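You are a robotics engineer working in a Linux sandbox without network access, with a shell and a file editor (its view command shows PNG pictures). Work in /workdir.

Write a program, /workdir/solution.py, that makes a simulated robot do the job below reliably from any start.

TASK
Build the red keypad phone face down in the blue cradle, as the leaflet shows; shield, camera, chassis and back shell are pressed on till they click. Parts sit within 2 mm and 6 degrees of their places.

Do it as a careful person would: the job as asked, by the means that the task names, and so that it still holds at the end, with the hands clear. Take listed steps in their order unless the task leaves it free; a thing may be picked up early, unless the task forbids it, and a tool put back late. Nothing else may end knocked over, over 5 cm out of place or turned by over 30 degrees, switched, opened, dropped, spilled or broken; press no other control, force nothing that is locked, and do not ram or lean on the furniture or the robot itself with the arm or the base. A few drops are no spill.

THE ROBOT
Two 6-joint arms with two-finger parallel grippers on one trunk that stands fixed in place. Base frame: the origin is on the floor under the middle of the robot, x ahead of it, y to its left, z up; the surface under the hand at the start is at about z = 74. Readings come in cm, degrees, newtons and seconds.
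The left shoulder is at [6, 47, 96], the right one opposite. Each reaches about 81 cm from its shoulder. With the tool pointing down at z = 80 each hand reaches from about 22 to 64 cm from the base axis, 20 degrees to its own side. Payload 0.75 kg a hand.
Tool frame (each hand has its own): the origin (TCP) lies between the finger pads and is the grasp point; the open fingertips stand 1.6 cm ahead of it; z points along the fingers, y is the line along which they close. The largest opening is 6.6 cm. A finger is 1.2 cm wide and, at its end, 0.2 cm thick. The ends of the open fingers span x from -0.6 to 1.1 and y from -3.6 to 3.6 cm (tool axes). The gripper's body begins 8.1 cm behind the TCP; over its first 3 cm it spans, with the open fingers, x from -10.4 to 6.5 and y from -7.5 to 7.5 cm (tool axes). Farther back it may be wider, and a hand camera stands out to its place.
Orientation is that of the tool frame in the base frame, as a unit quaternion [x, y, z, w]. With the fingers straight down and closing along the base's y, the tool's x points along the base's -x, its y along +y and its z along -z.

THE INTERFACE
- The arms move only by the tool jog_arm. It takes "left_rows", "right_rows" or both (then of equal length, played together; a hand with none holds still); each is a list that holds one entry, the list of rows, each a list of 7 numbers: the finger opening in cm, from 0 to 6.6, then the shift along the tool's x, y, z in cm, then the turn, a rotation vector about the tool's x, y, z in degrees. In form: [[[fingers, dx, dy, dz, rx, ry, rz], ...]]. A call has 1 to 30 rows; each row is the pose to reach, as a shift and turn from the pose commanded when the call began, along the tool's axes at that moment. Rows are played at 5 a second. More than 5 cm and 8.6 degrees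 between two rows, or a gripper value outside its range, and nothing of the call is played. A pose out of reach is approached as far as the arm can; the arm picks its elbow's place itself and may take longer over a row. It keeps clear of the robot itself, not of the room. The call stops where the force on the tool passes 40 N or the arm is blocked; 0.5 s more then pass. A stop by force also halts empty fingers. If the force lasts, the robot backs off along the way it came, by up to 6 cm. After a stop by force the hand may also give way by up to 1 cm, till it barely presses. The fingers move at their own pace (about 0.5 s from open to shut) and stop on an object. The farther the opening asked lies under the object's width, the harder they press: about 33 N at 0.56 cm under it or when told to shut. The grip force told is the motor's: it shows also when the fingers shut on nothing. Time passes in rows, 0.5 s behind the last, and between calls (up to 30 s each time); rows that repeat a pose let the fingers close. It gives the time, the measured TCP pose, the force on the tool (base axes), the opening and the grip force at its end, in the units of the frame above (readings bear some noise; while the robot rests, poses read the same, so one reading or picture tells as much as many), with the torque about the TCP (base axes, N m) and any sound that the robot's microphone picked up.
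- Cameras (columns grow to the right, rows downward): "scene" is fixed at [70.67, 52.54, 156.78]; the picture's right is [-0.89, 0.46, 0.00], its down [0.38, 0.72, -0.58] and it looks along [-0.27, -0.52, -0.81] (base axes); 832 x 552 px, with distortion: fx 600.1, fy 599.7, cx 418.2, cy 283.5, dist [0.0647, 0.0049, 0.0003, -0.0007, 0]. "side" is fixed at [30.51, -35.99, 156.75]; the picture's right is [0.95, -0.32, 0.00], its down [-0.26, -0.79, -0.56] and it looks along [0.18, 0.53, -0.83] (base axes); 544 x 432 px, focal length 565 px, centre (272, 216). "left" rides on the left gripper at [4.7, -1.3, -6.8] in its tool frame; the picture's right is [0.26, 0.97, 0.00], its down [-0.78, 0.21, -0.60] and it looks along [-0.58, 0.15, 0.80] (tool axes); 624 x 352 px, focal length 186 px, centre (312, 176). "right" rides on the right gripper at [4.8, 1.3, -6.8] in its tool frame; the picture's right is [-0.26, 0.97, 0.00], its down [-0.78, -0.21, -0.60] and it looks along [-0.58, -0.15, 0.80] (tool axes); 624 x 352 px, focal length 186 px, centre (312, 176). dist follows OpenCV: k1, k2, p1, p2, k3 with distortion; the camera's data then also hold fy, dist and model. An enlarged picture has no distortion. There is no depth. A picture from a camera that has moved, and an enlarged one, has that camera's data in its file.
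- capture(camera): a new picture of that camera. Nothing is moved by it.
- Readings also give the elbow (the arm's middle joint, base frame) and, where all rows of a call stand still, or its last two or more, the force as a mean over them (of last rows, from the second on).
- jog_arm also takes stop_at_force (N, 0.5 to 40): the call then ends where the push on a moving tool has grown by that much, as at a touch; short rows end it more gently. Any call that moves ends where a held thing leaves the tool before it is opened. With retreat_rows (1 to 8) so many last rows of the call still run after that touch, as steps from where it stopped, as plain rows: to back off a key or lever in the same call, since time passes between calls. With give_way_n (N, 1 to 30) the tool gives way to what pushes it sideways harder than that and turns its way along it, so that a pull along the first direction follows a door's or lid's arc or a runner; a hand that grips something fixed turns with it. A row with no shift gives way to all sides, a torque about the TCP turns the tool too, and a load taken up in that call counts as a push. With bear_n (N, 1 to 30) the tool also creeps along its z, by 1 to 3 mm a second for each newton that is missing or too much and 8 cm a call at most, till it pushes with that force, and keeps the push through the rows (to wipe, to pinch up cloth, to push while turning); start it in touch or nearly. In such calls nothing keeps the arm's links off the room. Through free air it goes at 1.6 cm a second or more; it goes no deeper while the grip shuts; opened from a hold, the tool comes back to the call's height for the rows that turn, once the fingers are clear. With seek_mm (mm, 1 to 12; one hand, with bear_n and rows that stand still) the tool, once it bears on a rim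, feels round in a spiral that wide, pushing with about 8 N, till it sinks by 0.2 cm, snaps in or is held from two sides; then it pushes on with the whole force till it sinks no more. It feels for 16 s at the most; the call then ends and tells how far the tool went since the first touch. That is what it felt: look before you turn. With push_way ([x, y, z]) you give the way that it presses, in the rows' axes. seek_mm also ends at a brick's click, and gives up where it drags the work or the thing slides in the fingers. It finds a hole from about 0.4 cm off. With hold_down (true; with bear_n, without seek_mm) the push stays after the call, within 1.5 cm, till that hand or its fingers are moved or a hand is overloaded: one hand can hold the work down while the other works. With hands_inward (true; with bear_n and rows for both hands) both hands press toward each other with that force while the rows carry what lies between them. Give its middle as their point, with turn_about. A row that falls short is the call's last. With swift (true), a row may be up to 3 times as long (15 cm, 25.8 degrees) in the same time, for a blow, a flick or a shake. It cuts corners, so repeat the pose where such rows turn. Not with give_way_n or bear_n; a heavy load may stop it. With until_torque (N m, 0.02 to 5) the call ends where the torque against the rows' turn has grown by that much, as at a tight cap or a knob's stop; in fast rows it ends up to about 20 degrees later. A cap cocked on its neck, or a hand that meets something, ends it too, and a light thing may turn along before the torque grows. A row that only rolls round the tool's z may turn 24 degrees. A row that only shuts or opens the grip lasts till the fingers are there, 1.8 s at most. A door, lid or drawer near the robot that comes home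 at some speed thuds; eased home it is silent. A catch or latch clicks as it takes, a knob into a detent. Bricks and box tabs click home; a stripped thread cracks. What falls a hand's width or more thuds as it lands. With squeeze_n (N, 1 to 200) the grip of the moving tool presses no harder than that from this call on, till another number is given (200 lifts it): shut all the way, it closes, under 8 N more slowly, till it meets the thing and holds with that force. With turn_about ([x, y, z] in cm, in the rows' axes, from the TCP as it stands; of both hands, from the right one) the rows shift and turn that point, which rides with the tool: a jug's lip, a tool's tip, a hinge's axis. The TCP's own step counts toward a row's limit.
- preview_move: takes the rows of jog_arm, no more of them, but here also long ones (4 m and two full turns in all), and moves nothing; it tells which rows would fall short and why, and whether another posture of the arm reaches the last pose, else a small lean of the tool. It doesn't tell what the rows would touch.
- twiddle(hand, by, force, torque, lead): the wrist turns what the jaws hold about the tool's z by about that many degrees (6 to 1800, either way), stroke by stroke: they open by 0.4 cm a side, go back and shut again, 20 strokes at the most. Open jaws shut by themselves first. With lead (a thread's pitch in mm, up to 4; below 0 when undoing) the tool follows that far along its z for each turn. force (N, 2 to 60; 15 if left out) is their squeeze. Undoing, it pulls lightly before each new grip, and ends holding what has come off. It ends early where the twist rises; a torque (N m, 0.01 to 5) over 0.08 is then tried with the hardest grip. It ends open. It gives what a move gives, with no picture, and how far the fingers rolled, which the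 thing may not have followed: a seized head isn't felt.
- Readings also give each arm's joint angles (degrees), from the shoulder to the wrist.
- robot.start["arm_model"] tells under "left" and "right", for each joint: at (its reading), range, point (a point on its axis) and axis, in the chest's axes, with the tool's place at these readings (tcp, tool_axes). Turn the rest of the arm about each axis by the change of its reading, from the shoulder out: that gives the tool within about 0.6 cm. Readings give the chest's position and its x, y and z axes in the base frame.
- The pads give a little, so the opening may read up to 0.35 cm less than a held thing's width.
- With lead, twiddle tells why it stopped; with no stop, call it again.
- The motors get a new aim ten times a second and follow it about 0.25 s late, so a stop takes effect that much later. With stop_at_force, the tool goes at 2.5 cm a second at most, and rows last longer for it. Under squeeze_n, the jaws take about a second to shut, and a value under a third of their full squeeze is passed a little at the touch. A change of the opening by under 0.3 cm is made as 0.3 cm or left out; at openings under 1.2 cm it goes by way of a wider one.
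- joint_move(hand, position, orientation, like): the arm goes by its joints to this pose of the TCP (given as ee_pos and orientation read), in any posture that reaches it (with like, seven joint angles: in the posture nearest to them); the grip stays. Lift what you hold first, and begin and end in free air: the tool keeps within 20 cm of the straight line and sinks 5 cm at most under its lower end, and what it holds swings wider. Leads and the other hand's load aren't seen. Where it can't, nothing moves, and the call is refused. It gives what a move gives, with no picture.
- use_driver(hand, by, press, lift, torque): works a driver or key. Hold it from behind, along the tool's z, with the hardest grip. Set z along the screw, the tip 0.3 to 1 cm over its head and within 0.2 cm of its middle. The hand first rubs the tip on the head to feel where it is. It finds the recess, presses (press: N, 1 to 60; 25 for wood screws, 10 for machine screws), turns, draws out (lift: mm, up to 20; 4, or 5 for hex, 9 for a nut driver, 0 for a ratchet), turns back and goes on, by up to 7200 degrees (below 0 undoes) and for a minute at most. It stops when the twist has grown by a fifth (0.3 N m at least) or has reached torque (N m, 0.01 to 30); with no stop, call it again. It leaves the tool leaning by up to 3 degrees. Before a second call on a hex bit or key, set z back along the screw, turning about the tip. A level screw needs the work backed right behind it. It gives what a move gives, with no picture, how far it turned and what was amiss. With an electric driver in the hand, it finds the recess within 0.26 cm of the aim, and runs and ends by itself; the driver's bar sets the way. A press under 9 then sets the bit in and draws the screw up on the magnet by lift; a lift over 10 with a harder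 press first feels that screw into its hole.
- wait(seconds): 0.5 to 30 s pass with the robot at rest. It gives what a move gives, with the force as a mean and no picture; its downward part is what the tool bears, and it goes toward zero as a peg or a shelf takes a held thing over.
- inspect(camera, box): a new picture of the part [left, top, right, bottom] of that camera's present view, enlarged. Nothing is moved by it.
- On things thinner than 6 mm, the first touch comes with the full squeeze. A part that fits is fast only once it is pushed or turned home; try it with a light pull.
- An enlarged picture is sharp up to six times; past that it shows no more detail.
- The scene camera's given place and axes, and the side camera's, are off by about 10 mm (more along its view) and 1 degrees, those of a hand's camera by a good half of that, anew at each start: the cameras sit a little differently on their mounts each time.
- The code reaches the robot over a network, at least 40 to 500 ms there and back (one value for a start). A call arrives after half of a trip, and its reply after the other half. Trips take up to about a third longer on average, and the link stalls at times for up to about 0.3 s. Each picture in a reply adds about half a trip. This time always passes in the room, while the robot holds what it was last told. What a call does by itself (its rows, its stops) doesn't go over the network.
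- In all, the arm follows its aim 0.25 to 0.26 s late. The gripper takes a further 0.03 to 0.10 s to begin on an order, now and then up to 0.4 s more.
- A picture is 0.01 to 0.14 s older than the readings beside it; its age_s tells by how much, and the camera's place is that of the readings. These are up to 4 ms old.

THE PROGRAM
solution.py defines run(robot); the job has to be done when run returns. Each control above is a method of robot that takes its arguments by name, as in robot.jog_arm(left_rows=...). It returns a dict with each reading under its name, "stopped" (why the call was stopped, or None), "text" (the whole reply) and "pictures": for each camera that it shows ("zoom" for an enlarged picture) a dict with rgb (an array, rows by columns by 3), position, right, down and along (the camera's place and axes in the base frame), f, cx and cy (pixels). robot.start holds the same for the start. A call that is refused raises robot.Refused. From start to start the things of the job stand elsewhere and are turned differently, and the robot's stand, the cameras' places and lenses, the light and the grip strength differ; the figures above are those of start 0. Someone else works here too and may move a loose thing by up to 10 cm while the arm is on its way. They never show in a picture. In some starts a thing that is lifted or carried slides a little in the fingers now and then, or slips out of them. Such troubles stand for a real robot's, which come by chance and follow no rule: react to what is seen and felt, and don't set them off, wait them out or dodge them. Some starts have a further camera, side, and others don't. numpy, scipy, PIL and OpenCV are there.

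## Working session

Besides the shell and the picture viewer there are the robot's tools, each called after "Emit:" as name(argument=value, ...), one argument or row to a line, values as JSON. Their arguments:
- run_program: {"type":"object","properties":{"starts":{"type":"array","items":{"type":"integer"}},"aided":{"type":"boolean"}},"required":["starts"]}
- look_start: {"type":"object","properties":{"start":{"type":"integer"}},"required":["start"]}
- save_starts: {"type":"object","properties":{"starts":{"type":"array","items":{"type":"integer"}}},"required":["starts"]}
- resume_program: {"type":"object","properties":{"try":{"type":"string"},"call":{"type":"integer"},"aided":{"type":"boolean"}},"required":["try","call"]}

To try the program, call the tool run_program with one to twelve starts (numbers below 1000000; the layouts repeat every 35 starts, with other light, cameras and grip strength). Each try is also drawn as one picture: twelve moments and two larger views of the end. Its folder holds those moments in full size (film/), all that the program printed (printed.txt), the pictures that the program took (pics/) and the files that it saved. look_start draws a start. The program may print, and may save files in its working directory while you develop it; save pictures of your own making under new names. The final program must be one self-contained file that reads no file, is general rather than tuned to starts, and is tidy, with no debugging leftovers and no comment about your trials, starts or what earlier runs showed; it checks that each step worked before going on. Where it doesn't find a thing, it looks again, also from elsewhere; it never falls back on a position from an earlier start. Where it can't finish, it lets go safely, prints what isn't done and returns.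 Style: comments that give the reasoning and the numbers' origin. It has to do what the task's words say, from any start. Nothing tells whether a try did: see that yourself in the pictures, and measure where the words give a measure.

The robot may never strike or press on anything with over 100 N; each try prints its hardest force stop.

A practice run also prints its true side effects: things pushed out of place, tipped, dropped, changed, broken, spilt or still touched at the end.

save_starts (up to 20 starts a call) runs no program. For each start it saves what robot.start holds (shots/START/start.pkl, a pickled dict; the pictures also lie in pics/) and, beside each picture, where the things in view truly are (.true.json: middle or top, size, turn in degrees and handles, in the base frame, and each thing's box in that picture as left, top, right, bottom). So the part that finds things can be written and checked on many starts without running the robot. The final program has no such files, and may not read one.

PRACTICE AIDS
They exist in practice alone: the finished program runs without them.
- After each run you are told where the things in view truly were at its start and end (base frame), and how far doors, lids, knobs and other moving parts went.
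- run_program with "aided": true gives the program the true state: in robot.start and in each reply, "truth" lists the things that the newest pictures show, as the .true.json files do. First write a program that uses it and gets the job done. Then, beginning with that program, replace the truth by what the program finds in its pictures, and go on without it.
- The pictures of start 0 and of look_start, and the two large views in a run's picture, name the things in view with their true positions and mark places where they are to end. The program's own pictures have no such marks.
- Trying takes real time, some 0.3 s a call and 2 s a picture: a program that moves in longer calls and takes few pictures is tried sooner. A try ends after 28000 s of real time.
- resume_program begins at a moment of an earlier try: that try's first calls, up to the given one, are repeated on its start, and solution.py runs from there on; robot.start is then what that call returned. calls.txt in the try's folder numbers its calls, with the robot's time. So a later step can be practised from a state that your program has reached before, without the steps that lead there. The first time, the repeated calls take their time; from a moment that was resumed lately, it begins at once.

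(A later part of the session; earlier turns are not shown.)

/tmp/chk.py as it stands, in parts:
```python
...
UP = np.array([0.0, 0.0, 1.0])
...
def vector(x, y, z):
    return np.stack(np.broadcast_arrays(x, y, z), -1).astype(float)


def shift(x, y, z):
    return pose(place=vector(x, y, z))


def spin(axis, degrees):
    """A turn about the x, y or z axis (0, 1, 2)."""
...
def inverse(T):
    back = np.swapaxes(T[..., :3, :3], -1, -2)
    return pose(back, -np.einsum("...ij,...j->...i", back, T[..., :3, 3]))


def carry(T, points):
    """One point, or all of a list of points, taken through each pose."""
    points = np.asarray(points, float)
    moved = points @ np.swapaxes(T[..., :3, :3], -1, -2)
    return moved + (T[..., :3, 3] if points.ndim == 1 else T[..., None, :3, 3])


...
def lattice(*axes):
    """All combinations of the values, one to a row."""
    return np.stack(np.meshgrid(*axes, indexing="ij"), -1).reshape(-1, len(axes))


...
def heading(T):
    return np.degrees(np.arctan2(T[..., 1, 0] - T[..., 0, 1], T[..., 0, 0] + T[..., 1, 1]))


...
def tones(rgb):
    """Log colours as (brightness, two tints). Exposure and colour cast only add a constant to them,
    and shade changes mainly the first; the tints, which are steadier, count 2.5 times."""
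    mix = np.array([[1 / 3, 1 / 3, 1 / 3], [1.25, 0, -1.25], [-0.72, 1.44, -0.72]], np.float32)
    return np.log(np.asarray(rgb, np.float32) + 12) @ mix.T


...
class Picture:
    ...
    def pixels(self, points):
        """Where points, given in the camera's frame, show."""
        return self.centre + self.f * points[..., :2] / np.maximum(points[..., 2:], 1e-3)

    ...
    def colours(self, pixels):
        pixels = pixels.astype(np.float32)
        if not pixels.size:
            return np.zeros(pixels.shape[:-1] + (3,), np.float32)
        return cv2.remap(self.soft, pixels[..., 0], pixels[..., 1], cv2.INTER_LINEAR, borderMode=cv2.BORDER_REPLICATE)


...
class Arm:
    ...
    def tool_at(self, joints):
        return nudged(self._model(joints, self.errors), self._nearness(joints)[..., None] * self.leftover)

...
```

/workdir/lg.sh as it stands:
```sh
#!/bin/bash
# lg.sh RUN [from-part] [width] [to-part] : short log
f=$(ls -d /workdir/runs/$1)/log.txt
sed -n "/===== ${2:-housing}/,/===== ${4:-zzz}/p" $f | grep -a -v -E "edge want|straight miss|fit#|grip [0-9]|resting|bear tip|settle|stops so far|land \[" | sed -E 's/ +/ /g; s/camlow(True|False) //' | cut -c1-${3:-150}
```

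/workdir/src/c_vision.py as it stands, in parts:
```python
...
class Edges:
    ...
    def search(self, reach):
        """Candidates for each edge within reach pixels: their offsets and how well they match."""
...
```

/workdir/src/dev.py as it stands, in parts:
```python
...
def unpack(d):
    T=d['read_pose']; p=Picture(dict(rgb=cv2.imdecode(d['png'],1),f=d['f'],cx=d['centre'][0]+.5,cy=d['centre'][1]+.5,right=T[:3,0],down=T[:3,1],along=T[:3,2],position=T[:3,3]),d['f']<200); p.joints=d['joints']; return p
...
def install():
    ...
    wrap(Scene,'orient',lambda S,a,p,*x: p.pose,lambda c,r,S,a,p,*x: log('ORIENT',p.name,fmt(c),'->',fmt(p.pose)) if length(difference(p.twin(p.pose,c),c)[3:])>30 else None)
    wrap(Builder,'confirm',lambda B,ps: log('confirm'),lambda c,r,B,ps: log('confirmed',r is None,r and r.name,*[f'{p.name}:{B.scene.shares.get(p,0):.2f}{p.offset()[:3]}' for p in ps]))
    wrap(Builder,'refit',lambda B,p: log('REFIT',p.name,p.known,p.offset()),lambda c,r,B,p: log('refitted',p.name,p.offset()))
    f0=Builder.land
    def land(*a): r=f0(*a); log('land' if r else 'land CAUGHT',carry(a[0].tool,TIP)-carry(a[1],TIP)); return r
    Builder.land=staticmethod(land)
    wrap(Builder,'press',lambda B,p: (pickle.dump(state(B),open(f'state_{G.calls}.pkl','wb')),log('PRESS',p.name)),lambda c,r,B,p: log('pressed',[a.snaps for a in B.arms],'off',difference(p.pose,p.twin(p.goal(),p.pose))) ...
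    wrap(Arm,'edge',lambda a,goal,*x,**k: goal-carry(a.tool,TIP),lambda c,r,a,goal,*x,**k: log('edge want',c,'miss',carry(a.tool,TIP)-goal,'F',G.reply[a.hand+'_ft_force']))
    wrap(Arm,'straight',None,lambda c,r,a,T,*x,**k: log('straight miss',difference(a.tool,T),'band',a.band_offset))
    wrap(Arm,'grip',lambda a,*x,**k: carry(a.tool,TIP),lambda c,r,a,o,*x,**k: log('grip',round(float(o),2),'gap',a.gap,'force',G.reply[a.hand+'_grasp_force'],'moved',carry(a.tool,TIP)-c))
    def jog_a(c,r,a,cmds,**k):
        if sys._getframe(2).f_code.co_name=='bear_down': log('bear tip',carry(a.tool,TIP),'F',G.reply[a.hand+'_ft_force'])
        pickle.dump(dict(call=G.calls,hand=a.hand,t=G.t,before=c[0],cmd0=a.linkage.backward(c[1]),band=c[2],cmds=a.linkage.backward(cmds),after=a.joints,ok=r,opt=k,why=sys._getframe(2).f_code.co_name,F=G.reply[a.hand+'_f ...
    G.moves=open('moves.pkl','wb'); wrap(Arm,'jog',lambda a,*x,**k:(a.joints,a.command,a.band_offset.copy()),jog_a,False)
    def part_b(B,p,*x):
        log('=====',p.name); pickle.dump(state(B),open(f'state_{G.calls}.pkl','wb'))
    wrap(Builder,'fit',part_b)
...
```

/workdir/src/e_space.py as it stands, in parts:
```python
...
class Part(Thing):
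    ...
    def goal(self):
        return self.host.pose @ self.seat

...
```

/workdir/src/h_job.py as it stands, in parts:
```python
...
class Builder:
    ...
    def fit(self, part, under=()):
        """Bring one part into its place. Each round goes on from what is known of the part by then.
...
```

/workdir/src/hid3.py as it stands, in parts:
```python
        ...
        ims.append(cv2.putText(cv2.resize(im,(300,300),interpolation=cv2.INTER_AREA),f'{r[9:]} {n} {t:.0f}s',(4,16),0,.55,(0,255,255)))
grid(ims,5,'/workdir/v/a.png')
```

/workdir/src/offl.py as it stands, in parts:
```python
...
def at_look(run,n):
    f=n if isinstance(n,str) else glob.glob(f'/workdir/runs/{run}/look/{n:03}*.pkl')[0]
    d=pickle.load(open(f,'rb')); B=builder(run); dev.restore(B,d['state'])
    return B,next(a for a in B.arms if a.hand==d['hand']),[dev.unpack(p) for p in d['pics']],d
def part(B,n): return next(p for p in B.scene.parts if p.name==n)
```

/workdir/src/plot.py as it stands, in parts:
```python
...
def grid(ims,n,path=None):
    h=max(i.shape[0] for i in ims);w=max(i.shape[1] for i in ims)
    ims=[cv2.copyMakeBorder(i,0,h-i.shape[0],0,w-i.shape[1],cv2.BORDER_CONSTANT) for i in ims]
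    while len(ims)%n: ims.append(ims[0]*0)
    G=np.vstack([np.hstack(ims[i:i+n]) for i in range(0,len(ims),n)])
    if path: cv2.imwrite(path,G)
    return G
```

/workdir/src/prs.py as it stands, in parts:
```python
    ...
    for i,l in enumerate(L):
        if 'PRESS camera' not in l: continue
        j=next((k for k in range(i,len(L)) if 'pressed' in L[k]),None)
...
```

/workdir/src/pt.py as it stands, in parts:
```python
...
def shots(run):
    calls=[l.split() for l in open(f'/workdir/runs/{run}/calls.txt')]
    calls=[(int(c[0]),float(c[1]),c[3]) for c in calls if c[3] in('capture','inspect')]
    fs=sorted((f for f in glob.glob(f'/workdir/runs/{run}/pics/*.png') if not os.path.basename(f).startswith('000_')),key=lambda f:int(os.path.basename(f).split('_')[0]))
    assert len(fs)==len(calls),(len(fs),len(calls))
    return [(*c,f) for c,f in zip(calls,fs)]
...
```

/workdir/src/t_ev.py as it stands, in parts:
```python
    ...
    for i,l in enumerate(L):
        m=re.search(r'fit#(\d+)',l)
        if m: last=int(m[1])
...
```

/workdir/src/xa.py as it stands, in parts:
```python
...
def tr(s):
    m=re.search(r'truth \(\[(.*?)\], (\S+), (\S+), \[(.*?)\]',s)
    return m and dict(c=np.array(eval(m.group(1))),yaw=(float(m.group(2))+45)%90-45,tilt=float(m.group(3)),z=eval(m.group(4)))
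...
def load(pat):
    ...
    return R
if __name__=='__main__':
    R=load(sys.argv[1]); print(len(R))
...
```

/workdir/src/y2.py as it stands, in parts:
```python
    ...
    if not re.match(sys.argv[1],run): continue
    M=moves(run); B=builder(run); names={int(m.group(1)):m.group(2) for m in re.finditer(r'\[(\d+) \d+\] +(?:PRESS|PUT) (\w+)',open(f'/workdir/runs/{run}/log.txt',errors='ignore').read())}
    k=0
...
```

```bash
cd /workdir; ./lg.sh 056_start749161 camera 140 | head -40; echo; ./lg.sh 056_start103 camera 140 | grep -a -E "put done|XP|REFIT|CHECK" | head -24
```

```text
[186 268] ===== camera
[186 268] PICK camera (1.88 -26.23 0.99 h-16.7 t90.0) right lean28 room19.9 tip [ 0.23 -0. 0.17] z-0.29 w1.20
[193 287] refind camera [-0.05 0.03 0. 4.86 8.69 0.81]
[204 301] picked True True gap 1.12 vs plan [ -0.19 0.04 0.29 0.01 -10.11 1.87]
[204 301] PUT camera (-1.70 -10.62 0.61 h-105.3 t19.9) False room10.9
[207 307] aim [ 0.24 -0.07 2.97 -0.27 0.03 0.02] raised 0.0
[210 310] aim [-0.03 -0.18 1. -1.06 0.19 0.18] raised 0.0
[221 325] put done False False (-1.70 -10.68 0.66 h-104.9 t21.1) off [ 0. -0.06 0.05 -1.18 0.55 0.29]
[221 325] hunt camera
[224 330] find camera True (-1.72 -10.36 0.40 h-102.1 t0.1)
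[224 330] PICK camera (-1.72 -10.36 0.40 h-102.1 t0.1) left lean28 room4.9 tip [ 0.04 -0. 0.42] z0.19 w1.20
[249 368] picked True True gap 1.09 vs plan [ 0.06 0.01 0.13 -0.57 0.66 0.2 ]
[249 368] PUT camera (4.80 -0.07 2.09 h0.5 t1.5) True room17.5
[253 380] aim [-0. -0.15 2.83 -0.15 0.35 0.38] raised -0.0
[256 383] aim [-0.18 0.06 1.04 -0.13 0.54 -0.01] raised 0.0
[260 387] aim [-0.08 0.06 0.53 0.21 1.06 0. ] raised 0.0
[278 406] refind camera [-0.11 -0.04 0.13 -3.03 7.15 -0.64]
[278 406] put done True True (4.88 -0.15 2.36 h1.1 t6.7) off [ 0.05 -0.19 0.28 -7.35 -4.15 0.72]
[278 406] REFIT board True [ 0.05 0.01 -0.05 1.81 0.08 -0.06]
[278 406] ===== board
[278 406] hunt board
[281 410] find board True (-0.02 0.02 2.04 h0.1 t0.6)
[281 410] refitted board [ 0.03 0.01 -0.01 0.24 0.09 -0.23]
[281 410] hunt camera
[284 416] find camera True (4.84 -0.04 2.11 h0.5 t2.6)
[284 416] REFIT board True [ 0.03 0.02 -0.05 2.57 0.02 -0.28]
[284 416] ===== board
[284 416] hunt board
[287 420] find board True (-0.03 0.03 2.05 h0.2 t0.5)
[287 420] refitted board [ 0.04 0. -0.01 0.32 0.13 0.05]
[287 420] hunt camera
[290 426] find camera True (4.81 -0.13 2.11 h0.0 t3.4)
[290 426] REFIT board True [ 0.04 0.03 -0.03 1.89 0.13 -0.4 ]
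[290 426] ===== board
[290 426] hunt board
[293 430] find board True (-0.03 0.02 2.06 h0.2 t0.4)
[293 430] refitted board [ 0.04 -0.01 -0.01 0.31 0.21 0.13]
[293 430] hunt camera
[296 436] find camera True (4.83 -0.04 2.12 h0.4 t2.1)
[296 436] REFIT board True [ 0.04 0.02 -0.04 2.46 0.14 -0.31]

[340 439] put done False False (-1.69 -10.53 0.55 h34.5 t11.7) off [-0. -0.09 0.02 -0.82 0.46 0.18]
[378 492] put done False False (-8.46 -10.60 0.39 h22.4 t0.8) off [-0.05 -0.08 -0.01 -0.76 0.84 -0.35]
[378 492] REFIT board True [ 0.04 -0.03 -0.06 1.77 0.78 0.65]
[430 560] put done True False (4.83 0.02 2.10 h-3.9 t2.3) off [-0. -0.07 -0.01 -0.56 0.11 -3.61]
[430 560] REFIT board True [-0.02 0.06 -0.07 2.43 -0.13 -0.28]
[439 572] REFIT board True [ 0. 0.07 -0.05 2.15 0.13 -0.14]
[494 629] put done True False (0.05 0.01 1.99 h-0.1 t3.9) off [ 0.02 0.01 -0.1 3.73 -0.29 -0.01]
[542 687] put done True False (-0.06 0.06 1.95 h0.2 t3.5) off [-0.07 -0. -0.13 3.28 0.01 0.2 ]
[587 743] put done True True (-0.07 0.08 1.97 h-0.1 t3.5) off [-0.02 0.04 -0.1 3.31 0.22 -0.06]
[638 810] put done True False (-0.06 0.06 1.97 h-0.2 t3.3) off [-0.01 0.03 -0.11 2.96 -0.5 0.06]
[686 873] put done True True (-0.09 0.09 1.99 h-0.0 t3.7) off [-0.05 0.05 -0.09 3.3 -0.31 0.13]
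[736 929] put done True True (-0.01 0.02 1.96 h0.1 t3.2) off [ 0.02 0.01 -0.12 2.72 0.12 0.02]
[777 978] put done True True (-0.08 0.09 1.97 h-0.1 t3.4) off [-0.01 0.05 -0.1 2.91 0.01 -0.04]
[809 1036] REFIT board True [-0.01 0.04 -0.04 2.01 0.04 -0.06]
[841 1086] REFIT board True [-0.04 0.05 -0.05 3.28 0.06 -0.4 ]
[850 1100] REFIT board True [-0.04 0.03 -0.07 3.03 0. -0.36]
[911 1171] put done True True (-0.08 0.01 1.96 h-0.1 t4.2) off [-0.04 0. -0.12 3.91 -0.33 0.03]
[996 1281] put done False False (2.63 10.46 1.32 h-6.5 t15.1) off [0.01 0.05 0.04 0.22 0.37 0.05]
[996 1281] REFIT board True [-0.05 0.03 -0.06 2.17 -0.32 -0.32]
[1072 1372] put done False False (-2.54 22.74 0.49 h31.4 t9.7) off [-0.04 0.03 -0.01 -0.61 -0.09 -0.18]
[1072 1372] REFIT board True [-0.05 0.05 -0.05 1.86 -0.31 -0.12]
[1122 1436] put done True True (-0.02 0.06 1.96 h0.0 t4.0) off [ 0.02 0.03 -0.11 4.07 -0.33 0.12]
[1167 1490] put done True True (-0.10 0.04 1.96 h-0.1 t3.6) off [-0.06 0.01 -0.1 3.55 -0.26 -0.02]
[1229 1564] put done True True (-0.08 0.04 1.96 h-0.3 t4.0) off [-0.05 0.02 -0.1 3.88 -0.32 -0.16]
```

```bash
cd /workdir && ./py - <<'EOF'
from xa import *
R=load('056*')
for run in dict.fromkeys(r['run'] for r in R):
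    print(run,' '.join(f"{r['start']['yaw']:.0f}/{r['seen0'][5]:.1f}" for r in R if r['run']==run))
EOF
grep -a -E "XP|REFIT|put done|PICK" runs/056_start55/log.txt | sed -E 's/ +/ /g; s/ q \[.*\] snaps/ s/' | sed -n '20,42p' | cut -c1-170
```

```text
103 -2/-0.7
125 0/0.1 0/0.2 0/-2.4 -2/2.5 -3/-0.4 -3/-2.8 -3/0.4 -3/-0.2 -4/-1.6
128 0/-0.5 0/0.1 -1/-0.5 -1/-1.6 -2/-2.3 -1/-1.5 -1/-1.3 -1/-1.3 -2/-1.8 -3/-2.3 0/0.4
2107 0/2.5 5/2.9 5/1.4 5/-0.3 5/-1.7 0/1.1 0/3.1 1/0.6 2/-1.5 1/0.9 1/-1.8 2/0.4 2/0.7 2/0.1 4/0.7 4/1.2 2/0.3 3/0.5 5/1.9
52 0/0.3 2/1.1 2/2.7 3/0.2 4/3.2 1/3.6
55 -1/-0.7 -1/-0.3 -1/-1.0 -1/0.4 -5/-3.1 -5/-0.6 -6/-0.5 -8/-0.7 -8/0.2 -8/3.9
646584 0/-0.4 0/0.3 0/-4.4 0/-1.0 1/-0.4 0/-0.1 0/-1.2 0/-0.9 0/-1.0 0/-0.5 -1/-1.2 0/-0.5 0/-0.1 -1/-0.9 -2/-1.6 -2/-1.0 -2/2.7
[355 445] XP 2 end truth ([56.3, -3.0, 76.7], -91.0, 4, [76.1, 77.2]) seen [-0.1 0.05 0.35 5.82 3.24 -0.96]
[355 445] XP 3 start truth ([56.3, -3.0, 76.7], -91.0, 4, [76.1, 77.2]) seen [-0.1 0.05 0.35 5.82 3.24 -0.96] lean 24 zdir [0.26 0.31]
[360 452] XP 3 aim tip [5.11 0.34 3.65] miss [-0.01 0.03 0.36]
[362 453] XP 3 touch truth ([56.3, -3.0, 76.7], -91.0, 4, [76.1, 77.2]) tip [5.09 0.33 3.77] s 0
[364 456] XP 3 ramp m0 f4 truth ([56.3, -3.0, 76.6], -91.0, 4, [76.1, 77.2]) tip [5.13 0.37 3.37] s 0
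[370 461] XP 3 end truth ([56.4, -3.0, 76.7], -91.0, 4, [76.1, 77.2]) seen [-0.02 -0.06 0.01 -0.08 -0.04 0.44]
[370 461] XP 4 start truth ([56.4, -3.0, 76.7], -91.0, 4, [76.1, 77.2]) seen [-0.02 -0.06 0.01 -0.08 -0.04 0.44] lean 28 zdir [0.3 0.36]
[374 470] XP 4 aim tip [5.16 0.34 3.32] miss [-0.01 -0.05 0.36]
[374 470] XP gap 0.36 down [ 0. 0.37 -0. 0.05 -0.36 -0.07] per [ 0. 0.13 0.06 -0.02 0.04 0. ] slack [ 0.11 0.09 0.2 0.19 -0.01 -0.14]
[376 471] XP 4 ramp m1 f4 truth ([56.4, -2.9, 76.6], -91.0, 4, [76.1, 77.1]) tip [5.09 0.31 3.37] s 0
[382 477] XP 4 end truth ([56.4, -3.0, 76.7], -95.0, 4, [76.1, 77.2]) seen [-0.06 -0.1 0. -0.02 0.11 -3.11]
[382 477] XP 5 start truth ([56.4, -3.0, 76.7], -95.0, 4, [76.1, 77.2]) seen [-0.06 -0.1 0. -0.02 0.11 -3.11] lean 28 zdir [0.3 0.36]
[388 486] XP 5 aim tip [5.16 0.29 3.31] miss [-0.05 -0. 0.13]
[390 487] XP 5 touch truth ([56.3, -3.1, 76.6], -95.0, 4, [76.1, 77.2]) tip [5.11 0.29 3.47] s 0
[392 489] XP 5 ramp m2 f4 truth ([56.3, -3.1, 76.6], -95.0, 4, [76.1, 77.1]) tip [5.11 0.29 3.4 ] s 0
[398 494] XP 5 end truth ([56.3, -3.1, 76.7], -95.0, 4, [76.1, 77.2]) seen [-0.07 -0.08 0. -0.14 0.09 -0.61]
[398 494] XP 6 start truth ([56.3, -3.1, 76.7], -95.0, 4, [76.1, 77.2]) seen [-0.07 -0.08 0. -0.14 0.09 -0.61] lean 24 zdir [0.26 0.31]
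[403 502] XP 6 aim tip [5.13 0.27 3.27] miss [ 0.01 -0.06 0.35]
[405 504] XP 6 touch truth ([56.4, -2.9, 76.6], -95.0, 3, [76.1, 77.2]) tip [5.21 0.3 3.38] s 0
[407 506] XP 6 ramp m0 f4 truth ([56.4, -2.9, 76.6], -95.0, 4, [76.1, 77.2]) tip [5.25 0.33 3.33] s 0
[413 512] XP 6 end truth ([56.4, -2.9, 76.7], -96.0, 4, [76.1, 77.2]) seen [-0.17 -0.08 0.02 -2.51 8.8 -0.47]
[413 512] XP 7 start truth ([56.4, -2.9, 76.7], -96.0, 4, [76.1, 77.2]) seen [-0.17 -0.08 0.02 -2.51 8.8 -0.47] lean 28 zdir [0.3 0.36]
[417 519] XP 7 aim tip [5.2 0.36 3.3 ] miss [-0.01 0.02 0.41]
```

```bash
cd /workdir && cat src/c_vision.py | sed -n 1,110p && cat > src/yd.py <<'EOF'
# data set: rectified close-ups of the camera in its pocket with true turns (runs/056), and round the presses of whole dev runs
import glob,re,pickle,offl,dev
from h_job import *
from xa import tr
def sample(run,n,truth,tag):
    B,arm,pics,d=offl.at_look(run,n); cam=offl.part(B,'camera')
    if len(pics)<2 or not cam.known: return None
    tool=B.scene.fit(arm,pics,d['tool'],d['doubt'])
    eye=tool@inverse(arm.tool)@arm.tool_at(pics[1].joints)@arm.mount
    return dict(run=run,n=n,truth=truth,tag=tag,pic=d['pics'][1],eye=eye,pose=cam.pose,goal=cam.goal(),share=B.scene.shares.get(cam,0))
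D=[]
for f in sorted(glob.glob('/workdir/runs/0[345]*/log.txt')):
    run=f.split('/')[-2]; last=None; inp=0
    if int(run[:3])<36: continue
    for l in open(f,errors='ignore'):
        m=re.search(r'fit#(\d+)',l)
        if m: last=int(m.group(1))
        s=None
        try:
            if run[:3]=='056':
                if ' end truth' in l and tr(l): s=sample(run,last,tr(l)['yaw'],'x')
            elif 'PRESS camera' in l: inp=1
            elif inp==1 and 'straight miss' in l: inp=2; s=sample(run,last,None,'pre')
            elif inp and 'pressed' in l:
                s=sample(run,last,None,'post') if inp==2 else None; inp=0
        except Exception as e: print(run,last,repr(e)[:80])
        if s: D.append(s)
pickle.dump(D,open('/tmp/yd.pkl','wb')); print(len(D))
EOF
time ./py src/yd.py
```

```text
from a_geometry import *
from b_models import *

# ------------------------------------------------------------------ vision


def tones(rgb):
    """Log colours as (brightness, two tints). Exposure and colour cast only add a constant to them,
    and shade changes mainly the first; the tints, which are steadier, count 2.5 times."""
    mix = np.array([[1 / 3, 1 / 3, 1 / 3], [1.25, 0, -1.25], [-0.72, 1.44, -0.72]], np.float32)
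    return np.log(np.asarray(rgb, np.float32) + 12) @ mix.T


PAINT_NAMES = list(PAINTS)
PAINT_TONES = tones([PAINTS[name][0] for name in PAINT_NAMES])
PAINT_SLACK = np.array([(*PAINTS[name][1:], 0.13)[:2] for name in PAINT_NAMES])


def shaded(paints, upward):
    """Expected tones of painted faces: the light comes from above, so walls look about 0.65 as bright."""
    expected = PAINT_TONES[paints]
    expected[..., 0] += 0.42 * (np.clip(upward, -0.5, 1) - 1)
    return expected


def lines(image, blur, faint):
    """The edges in a picture of tones, as complex numbers: twice the angle across the edge, and a length that
    nears 1 where the slope is well over a faint one."""
    soft = cv2.GaussianBlur(image, (0, 0), blur)
    power = np.sum((np.gradient(soft, axis=1) + 1j * np.gradient(soft, axis=0)) ** 2, -1)
    return power / (np.abs(power) + faint ** 2)


class Picture:
    def __init__(self, shot, whole=True):
        self.rgb, self.whole = shot["rgb"], whole
        self.f, self.centre = shot["f"], np.array([shot["cx"], shot["cy"]]) - 0.5
        self.size = np.array(self.rgb.shape[1::-1])
        axes = Rotation.from_matrix(np.c_[shot["right"], shot["down"], shot["along"]]).as_matrix()
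        self.read_pose = pose(axes, shot["position"])
        self.soft = cv2.GaussianBlur(self.rgb.astype(np.float32), (0, 0), 0.7)

    def pixels(self, points):
        """Where points, given in the camera's frame, show."""
        return self.centre + self.f * points[..., :2] / np.maximum(points[..., 2:], 1e-3)

    def rays(self, pixels):
        return np.c_[(pixels - self.centre) / self.f, np.ones(len(pixels))]

    def inside(self, pixels, border=0):
        return np.all((pixels >= border) & (pixels <= self.size - 1 - border), -1)

    def colours(self, pixels):
        pixels = pixels.astype(np.float32)
        if not pixels.size:
            return np.zeros(pixels.shape[:-1] + (3,), np.float32)
        return cv2.remap(self.soft, pixels[..., 0], pixels[..., 1], cv2.INTER_LINEAR, borderMode=cv2.BORDER_REPLICATE)


class Hits:
    """What rays from the camera meet first: depth, thing, solid, paint and the face's normal."""

    def __init__(self, things, camera, rays):
        n = len(rays)
        self.depth, self.normal = np.full(n, np.inf), np.tile(UP, (n, 1))
        self.thing, self.solid = np.full(n, -1), np.full(n, -1)
        self.paint = np.full(n, PAINT_NAMES.index("table"))
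        directions = unit(rays)
        for k, thing in enumerate(things):
            view = inverse(thing.pose) @ camera
            eye, R = view[:3, 3], view[:3, :3]
            middles = (thing.middles - eye) @ R
            # A ray can only hit a solid whose bounding sphere it meets.
            near = (directions @ middles.T) ** 2 >= np.sum(middles ** 2, 1) - thing.radii ** 2
            for j in np.flatnonzero(near.any(0)):
                solid, which = thing.solids[j], np.flatnonzero(near[:, j])
                depth, face = solid.pierce(eye, rays[which] @ R.T)
                first = depth < self.depth[which]
                which = which[first]
                self.depth[which], self.thing[which], self.solid[which] = depth[first], k, j
                self.paint[which] = PAINT_NAMES.index(solid.paint)
                self.normal[which] = solid.normals[face[first]] @ thing.pose[:3, :3].T
        self.tones = shaded(self.paint, self.normal[:, 2])


class Edges:
    """Points on the edges that a picture should show, each with the colour step expected across it."""

    def __init__(self, picture, camera, things, used, spacing=6.0, most=500):
        self.picture = picture
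        found = [self._spread(things[k], k, camera, spacing, most) for k in used]
        self.thing, self.solid, self.point, self.way = map(np.concatenate, zip(*found))
        self.project(camera, things)
        n = len(self.thing)
        sides = np.vstack([self.pixel + side * self.across for side in (-1.3, 1.3, -3.0, 3.0)])
        hits = Hits(things, camera, picture.rays(sides))
        depth, tone, owner = hits.depth.reshape(4, n), hits.tones.reshape(4, n, 3), hits.thing.reshape(4, n)
        own = ((owner == self.thing) & (hits.solid.reshape(4, n) == self.solid))[:2]
        margin = 0.05 + 6 * self.seen[:, 2] / picture.f
        in_view = own.any(0) & (depth[:2].min(0) > self.seen[:, 2] - margin)
        self.step = tone[1] - tone[0]
        self.slack = PAINT_SLACK[hits.paint, 0].reshape(4, n)[:2].max(0)
        # Next to another edge the step is smeared: there it counts less.
        crowded = length(tone[2] - tone[0]) + length(tone[3] - tone[1])
        trust = np.array([things[k].solids[j].trust for k, j in zip(self.thing, self.solid)])
        # Steel is about as grey as the table, but what it mirrors nearly always sets it off.
        strength = np.maximum(length(self.step), 0.35 * (self.slack > 0.65) * np.not_equal(*owner[:2]))
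        self.weight = trust * np.clip(strength, 0, 1) * np.where(crowded > 0.5 * strength, 0.3, 1)
        self.keep(in_view & (strength > 0.2) & (trust > 0))

183
real	0m40.252s
user	0m39.056s
sys	0m0.800s
```

```bash
cd /workdir && cat > src/ym.py <<'EOF'
import pickle,dev
from h_job import *
from plot import grid
D=pickle.load(open('/tmp/yd.pkl','rb'))
def level(s):
    "the lens top stays where it was seen; the part is level with its place"
    lv=s['goal']; lv=lv@spin(2,np.round(heading(inverse(lv)@s['pose'])/90)*0)
    eye,seen=carry(inverse(lv),s['eye'][:3,3]),inverse(lv)@s['pose']
    top=carry(seen,0.98*UP); top=eye+(top-eye)*(0.98-eye[2])/(top[2]-eye[2])
    return lv@shift(top[0],top[1],0)
def rect(s,z=0.54,n=160,half=0.9):
    p=dev.unpack(s['pic']); g=np.linspace(-half,half,n); P=vector(g[None,:]+0*g[:,None],-g[:,None]+0*g[None,:],z)
    return p.colours(p.pixels(carry(inverse(s['eye'])@level(s),P.reshape(-1,3))).reshape(n,n,2))
if __name__=='__main__':
    S=[s for s in D if s['truth'] is not None]
    S=sorted(S,key=lambda s:-abs(s['truth']))[:24:2]+[s for s in D if s['tag']=='pre'][::3][:12]
    ims=[]
    for s in S:
        im=np.clip(255*(rect(s,n=250)[...,::-1]/90)**0.9,0,255).astype('uint8').copy()
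        for h in (0.6,): k=int(125*h/0.9); cv2.rectangle(im,(125-k,125-k),(125+k,125+k),(0,0,255),1)
        ims.append(cv2.putText(im,f"{s['run'][9:]} {s['truth']} {heading(inverse(s['goal'])@s['pose']):.0f}",(2,14),0,.5,(255,0,0),2))
    grid(ims,6,'/workdir/v/a.png')
EOF
./py src/ym.py
```

```text
(no output)
```

View /workdir/v/a.png

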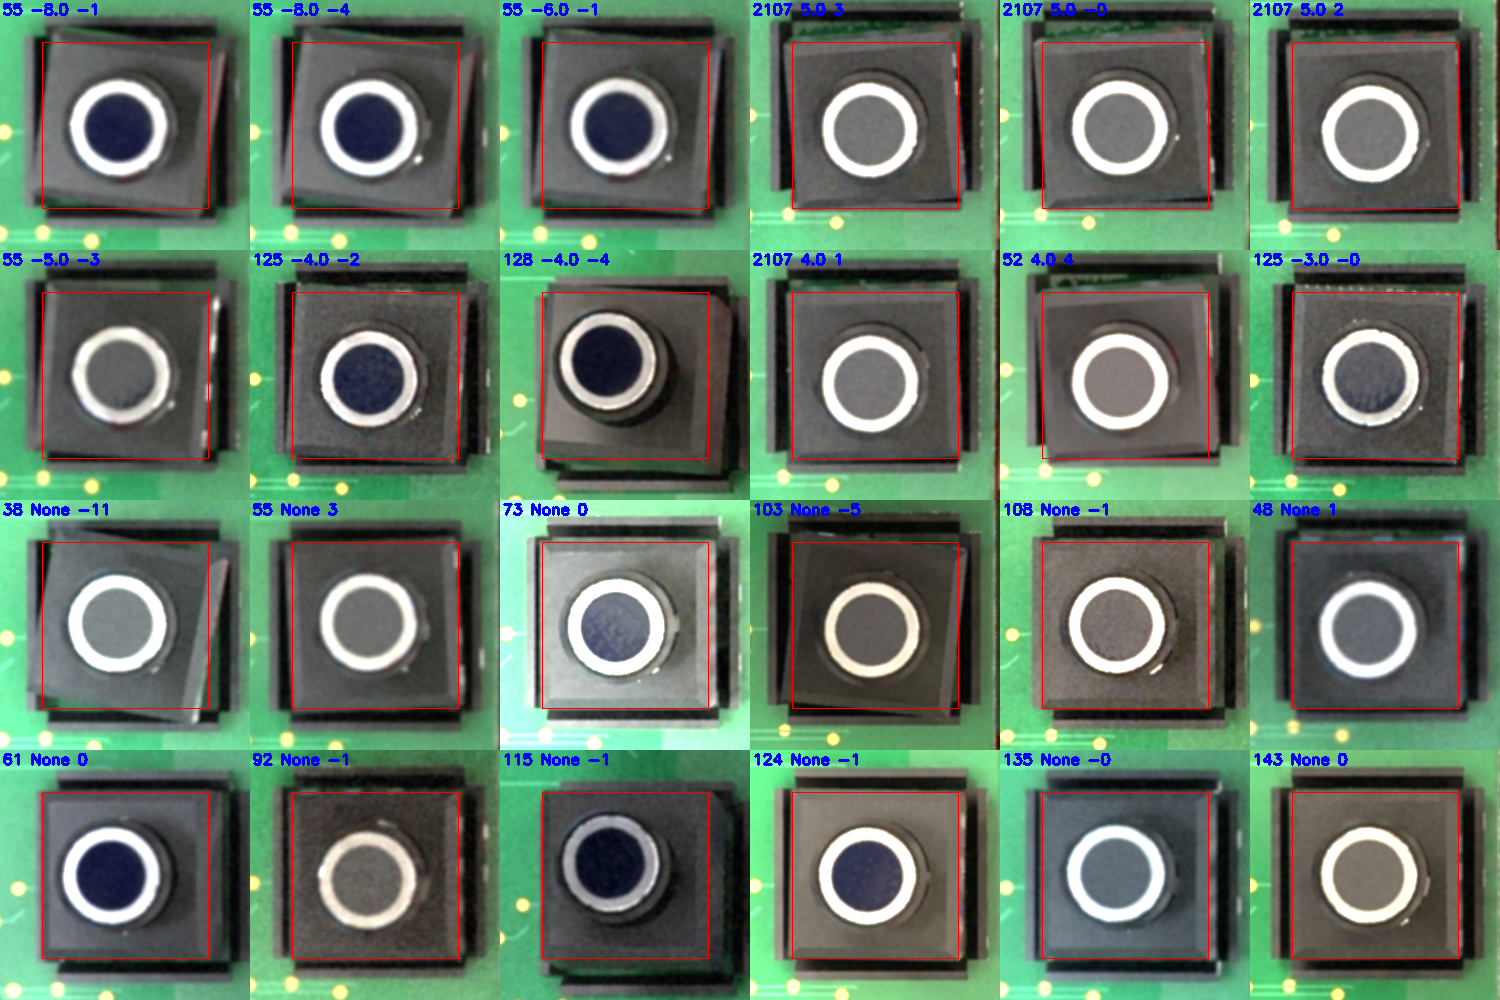

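```bash
cd /workdir && cat > src/ym2.py <<'EOF'
from ym import *
def measure(s,lo=0.54,hi=0.68,w=0.025,pw=1):
    p=dev.unpack(s['pic']); turns=np.arange(-14,14.1,0.5); radii=np.arange(lo-w,hi+w+0.001,0.0125); along=np.linspace(-0.48,0.48,25)
    ways=level(s)@spin(2,turns[:,None]+90*np.arange(4))
    pts=carry(inverse(s['eye'])@ways,lattice(radii,along,[0.54]))
    b=tones(p.colours(p.pixels(pts).reshape(len(turns)*4,-1,2)))[...,0].reshape(len(turns),4,len(radii),len(along))
    k=int(round(2*w/0.0125)); st=np.clip(b[:,:,:-k]-b[:,:,k:],-0.3,0.6).mean(-1)
    sc=(np.maximum(st.max(-1),0)**pw).sum(1)
    return turns[sc.argmax()],sc.max()
if __name__=='__main__':
    S=[s for s in D if s['truth'] is not None and abs(s['truth'])<14]
    old=np.array([(heading(inverse(s['goal'])@s['pose'])+45)%90-45-s['truth'] for s in S]); print('old',len(S),np.percentile(abs(old),[50,80,95,100]).round(1))
    for kw in (dict(),dict(w=0.0125),dict(w=0.0125,pw=2),dict(pw=2),dict(lo=0.5,hi=0.72,w=0.0125),dict(lo=0.45,hi=0.72,w=0.0125)):
        e=np.array([measure(s,**kw)[0]-s['truth'] for s in S]); print(kw,np.percentile(abs(e),[50,80,95,100]).round(1))
    pre=None
    for s in D:
        if s['truth'] is None:
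            m=measure(s,w=0.0125); o=(heading(inverse(s['goal'])@s['pose'])+45)%90-45
            print(f"{s['run'][:3]}_{s['run'][9:]} {o:.1f}/{m[0]:.1f}({m[1]:.1f})" if s['tag']=='pre' else f" -> {o:.1f}/{m[0]:.1f}({m[1]:.1f}) |",end=' ')
EOF
./py src/ym2.py
```

```text
old 73 [1.5 3.5 6.1 8.5]
{} [1.5 2.5 3.5 5.5]
{'w': 0.0125} [0.5 1.3 2.7 3.5]
{'w': 0.0125, 'pw': 2} [0.5 1.  2.7 3.5]
{'pw': 2} [ 1.5  2.8  6.9 12. ]
{'lo': 0.5, 'hi': 0.72, 'w': 0.0125} [0.5 1.5 2.5 3.5]
{'lo': 0.45, 'hi': 0.72, 'w': 0.0125} [0.5 1.5 2.7 7. ]
036_38 -11.3/-10.5(1.5)  -> -9.5/-4.0(1.7) | 036_40 -1.0/0.0(1.3)  -> -2.3/-2.5(1.9) | 036_54 3.2/0.0(1.6)  -> -1.5/-0.5(2.2) | 036_55 3.2/2.0(2.2)  -> 7.1/1.5(2.1) | 036_69 0.5/0.5(0.6)  -> -1.6/1.0(1.3) | 037_42 -0.1/-1.0(1.1)  -> 0.5/0.0(2.0) | 038_73 0.3/-0.5(2.4)  -> -1.4/-0.5(2.4) | 041_100 -0.4/0.5(2.0)  -> -2.6/0.0(2.4) | 041_103 -0.0/0.5(0.7)  -> 0.3/-5.0(1.7) | 041_103 -4.7/-5.5(1.7)  -> -9.1/-2.5(2.1) | 041_103 0.6/0.5(2.3)  -> 0.2/0.5(1.8) | 041_108 -0.6/-0.5(1.3)  -> -0.3/0.0(1.6) | 041_108 -1.0/0.0(1.7)  -> -0.3/-0.5(2.4) | 041_44 0.6/-1.0(1.4)  -> -2.5/0.0(2.1) | 041_47 1.3/-0.5(1.7)  -> 0.0/0.5(2.3) | 041_48 0.6/0.0(1.7)  -> 0.3/-0.5(1.9) | 041_52 3.7/7.5(1.9)  -> 7.3/5.0(2.1) | 041_52 2.7/2.5(2.1)  -> 0.9/1.5(2.1) | 041_61 0.4/0.0(1.3)  -> 0.2/0.5(1.5) | 041_66 4.8/2.0(2.3)  -> 1.9/1.5(2.3) | 041_90 3.5/0.5(2.4)  -> 1.3/-0.5(2.3) | 041_92 -1.2/0.5(2.1)  -> 1.1/0.0(2.0) | 041_97 -0.4/0.0(1.3)  -> 0.2/-0.5(1.9) | 044_110 0.7/1.5(1.8)  -> 2.6/1.0(2.0) | 044_115 -0.5/-0.5(0.3)  -> -0.3/-0.5(0.9) | 044_116 0.5/0.0(0.9)  -> 0.2/0.5(1.5) | 044_119 0.4/0.5(2.0)  -> 0.6/0.0(2.3) | 044_124 -1.3/-0.5(2.4)  -> -1.1/-0.5(2.3) | 044_125 -0.0/1.0(2.3)  -> 0.5/0.5(2.4) | 044_128 -0.9/0.0(0.6)  -> 0.2/0.0(0.7) | 044_135 -0.3/-0.5(2.3)  -> 0.4/0.0(2.4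) | 044_140 -0.3/0.0(1.3)  -> -0.3/-0.5(1.7) | 044_142 -0.3/-0.5(1.6)  -> 0.1/-0.5(1.6) | 044_143 0.4/0.5(2.4)  -> -0.8/0.5(2.4) | 044_144 -0.3/-0.5(1.6)  -> -3.2/-2.5(1.6) | 049_2107 0.1/0.0(2.0)  -> 6.5/0.0(2.2) | 049_9139 -1.4/-0.5(1.5)  -> -0.2/-0.5(1.7) | 051_10711 -0.2/0.0(1.7)  -> -0.1/-0.5(1.9) | 051_11412 0.4/0.5(1.6)  -> 0.6/0.5(1.9) | 051_12814 -0.3/-0.5(1.4)  -> -1.4/-0.5(1.5) | 051_13515 0.6/0.0(2.1)  -> 0.0/-0.5(2.1) | 051_14216 0.2/0.5(2.4)  -> -1.3/-0.5(2.4) | 051_14216 0.2/0.0(2.3)  -> -0.4/0.0(2.3) | 051_14216 0.0/0.5(2.3)  -> -0.3/0.0(2.3) | 051_14919 -0.8/0.0(2.4)  -> 0.6/-0.5(2.4) | 051_15622 0.4/0.5(2.2)  -> 0.5/0.5(2.2) | 051_16325 -0.7/0.0(1.2)  -> -2.3/0.5(1.6) | 051_17028 -0.7/-1.0(2.1)  -> -2.5/-1.5(2.1) | 051_17733 -1.0/7.0(0.4)  -> -0.3/-0.5(1.7) | 054_22099 2.6/0.5(2.0)  -> 0.2/1.0(2.1) | 054_22801 -1.6/-1.0(1.5)  -> -1.1/-1.0(1.6) | 054_23502 1.2/2.0(2.1)  -> 0.2/2.0(2.2) | 054_24204 -0.2/0.0(1.6)  -> -1.4/0.5(1.8) | 054_25606 -0.2/0.0(0.8)  -> -0.0/0.5(1.3) | 054_26307 -0.4/0.0(2.4)  -> -0.0/-0.5(2.0) | 
```

```bash
cd /workdir && ./py - <<'EOF'
import re,cv2,numpy as np,pt
from plot import grid
ims=[]
for run in ('056_start2107','056_start55','056_start646584','056_start128'):
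    calls=[int(re.match(r'\[(\d+)',l).group(1)) for l in open(f'runs/{run}/log.txt',errors='ignore') if ' ramp m' in l]
    S={s[0]:s for s in pt.shots(run)}
    for c in (calls[0],calls[-2]):
        s=S.get(c) or S.get(c+1) or S.get(c-1)
        im=cv2.imread(s[3]); im=im[130:220,267:357].astype(float); im=np.clip(255*(im/110)**0.8,0,255).astype('uint8')
        ims.append(cv2.putText(cv2.resize(im,(300,300),interpolation=cv2.INTER_CUBIC),f'{run[9:]} {c}',(4,16),0,.55,(0,0,255)))
grid(ims,4,'v/a.png')
EOF
```

```text
(no output)
```

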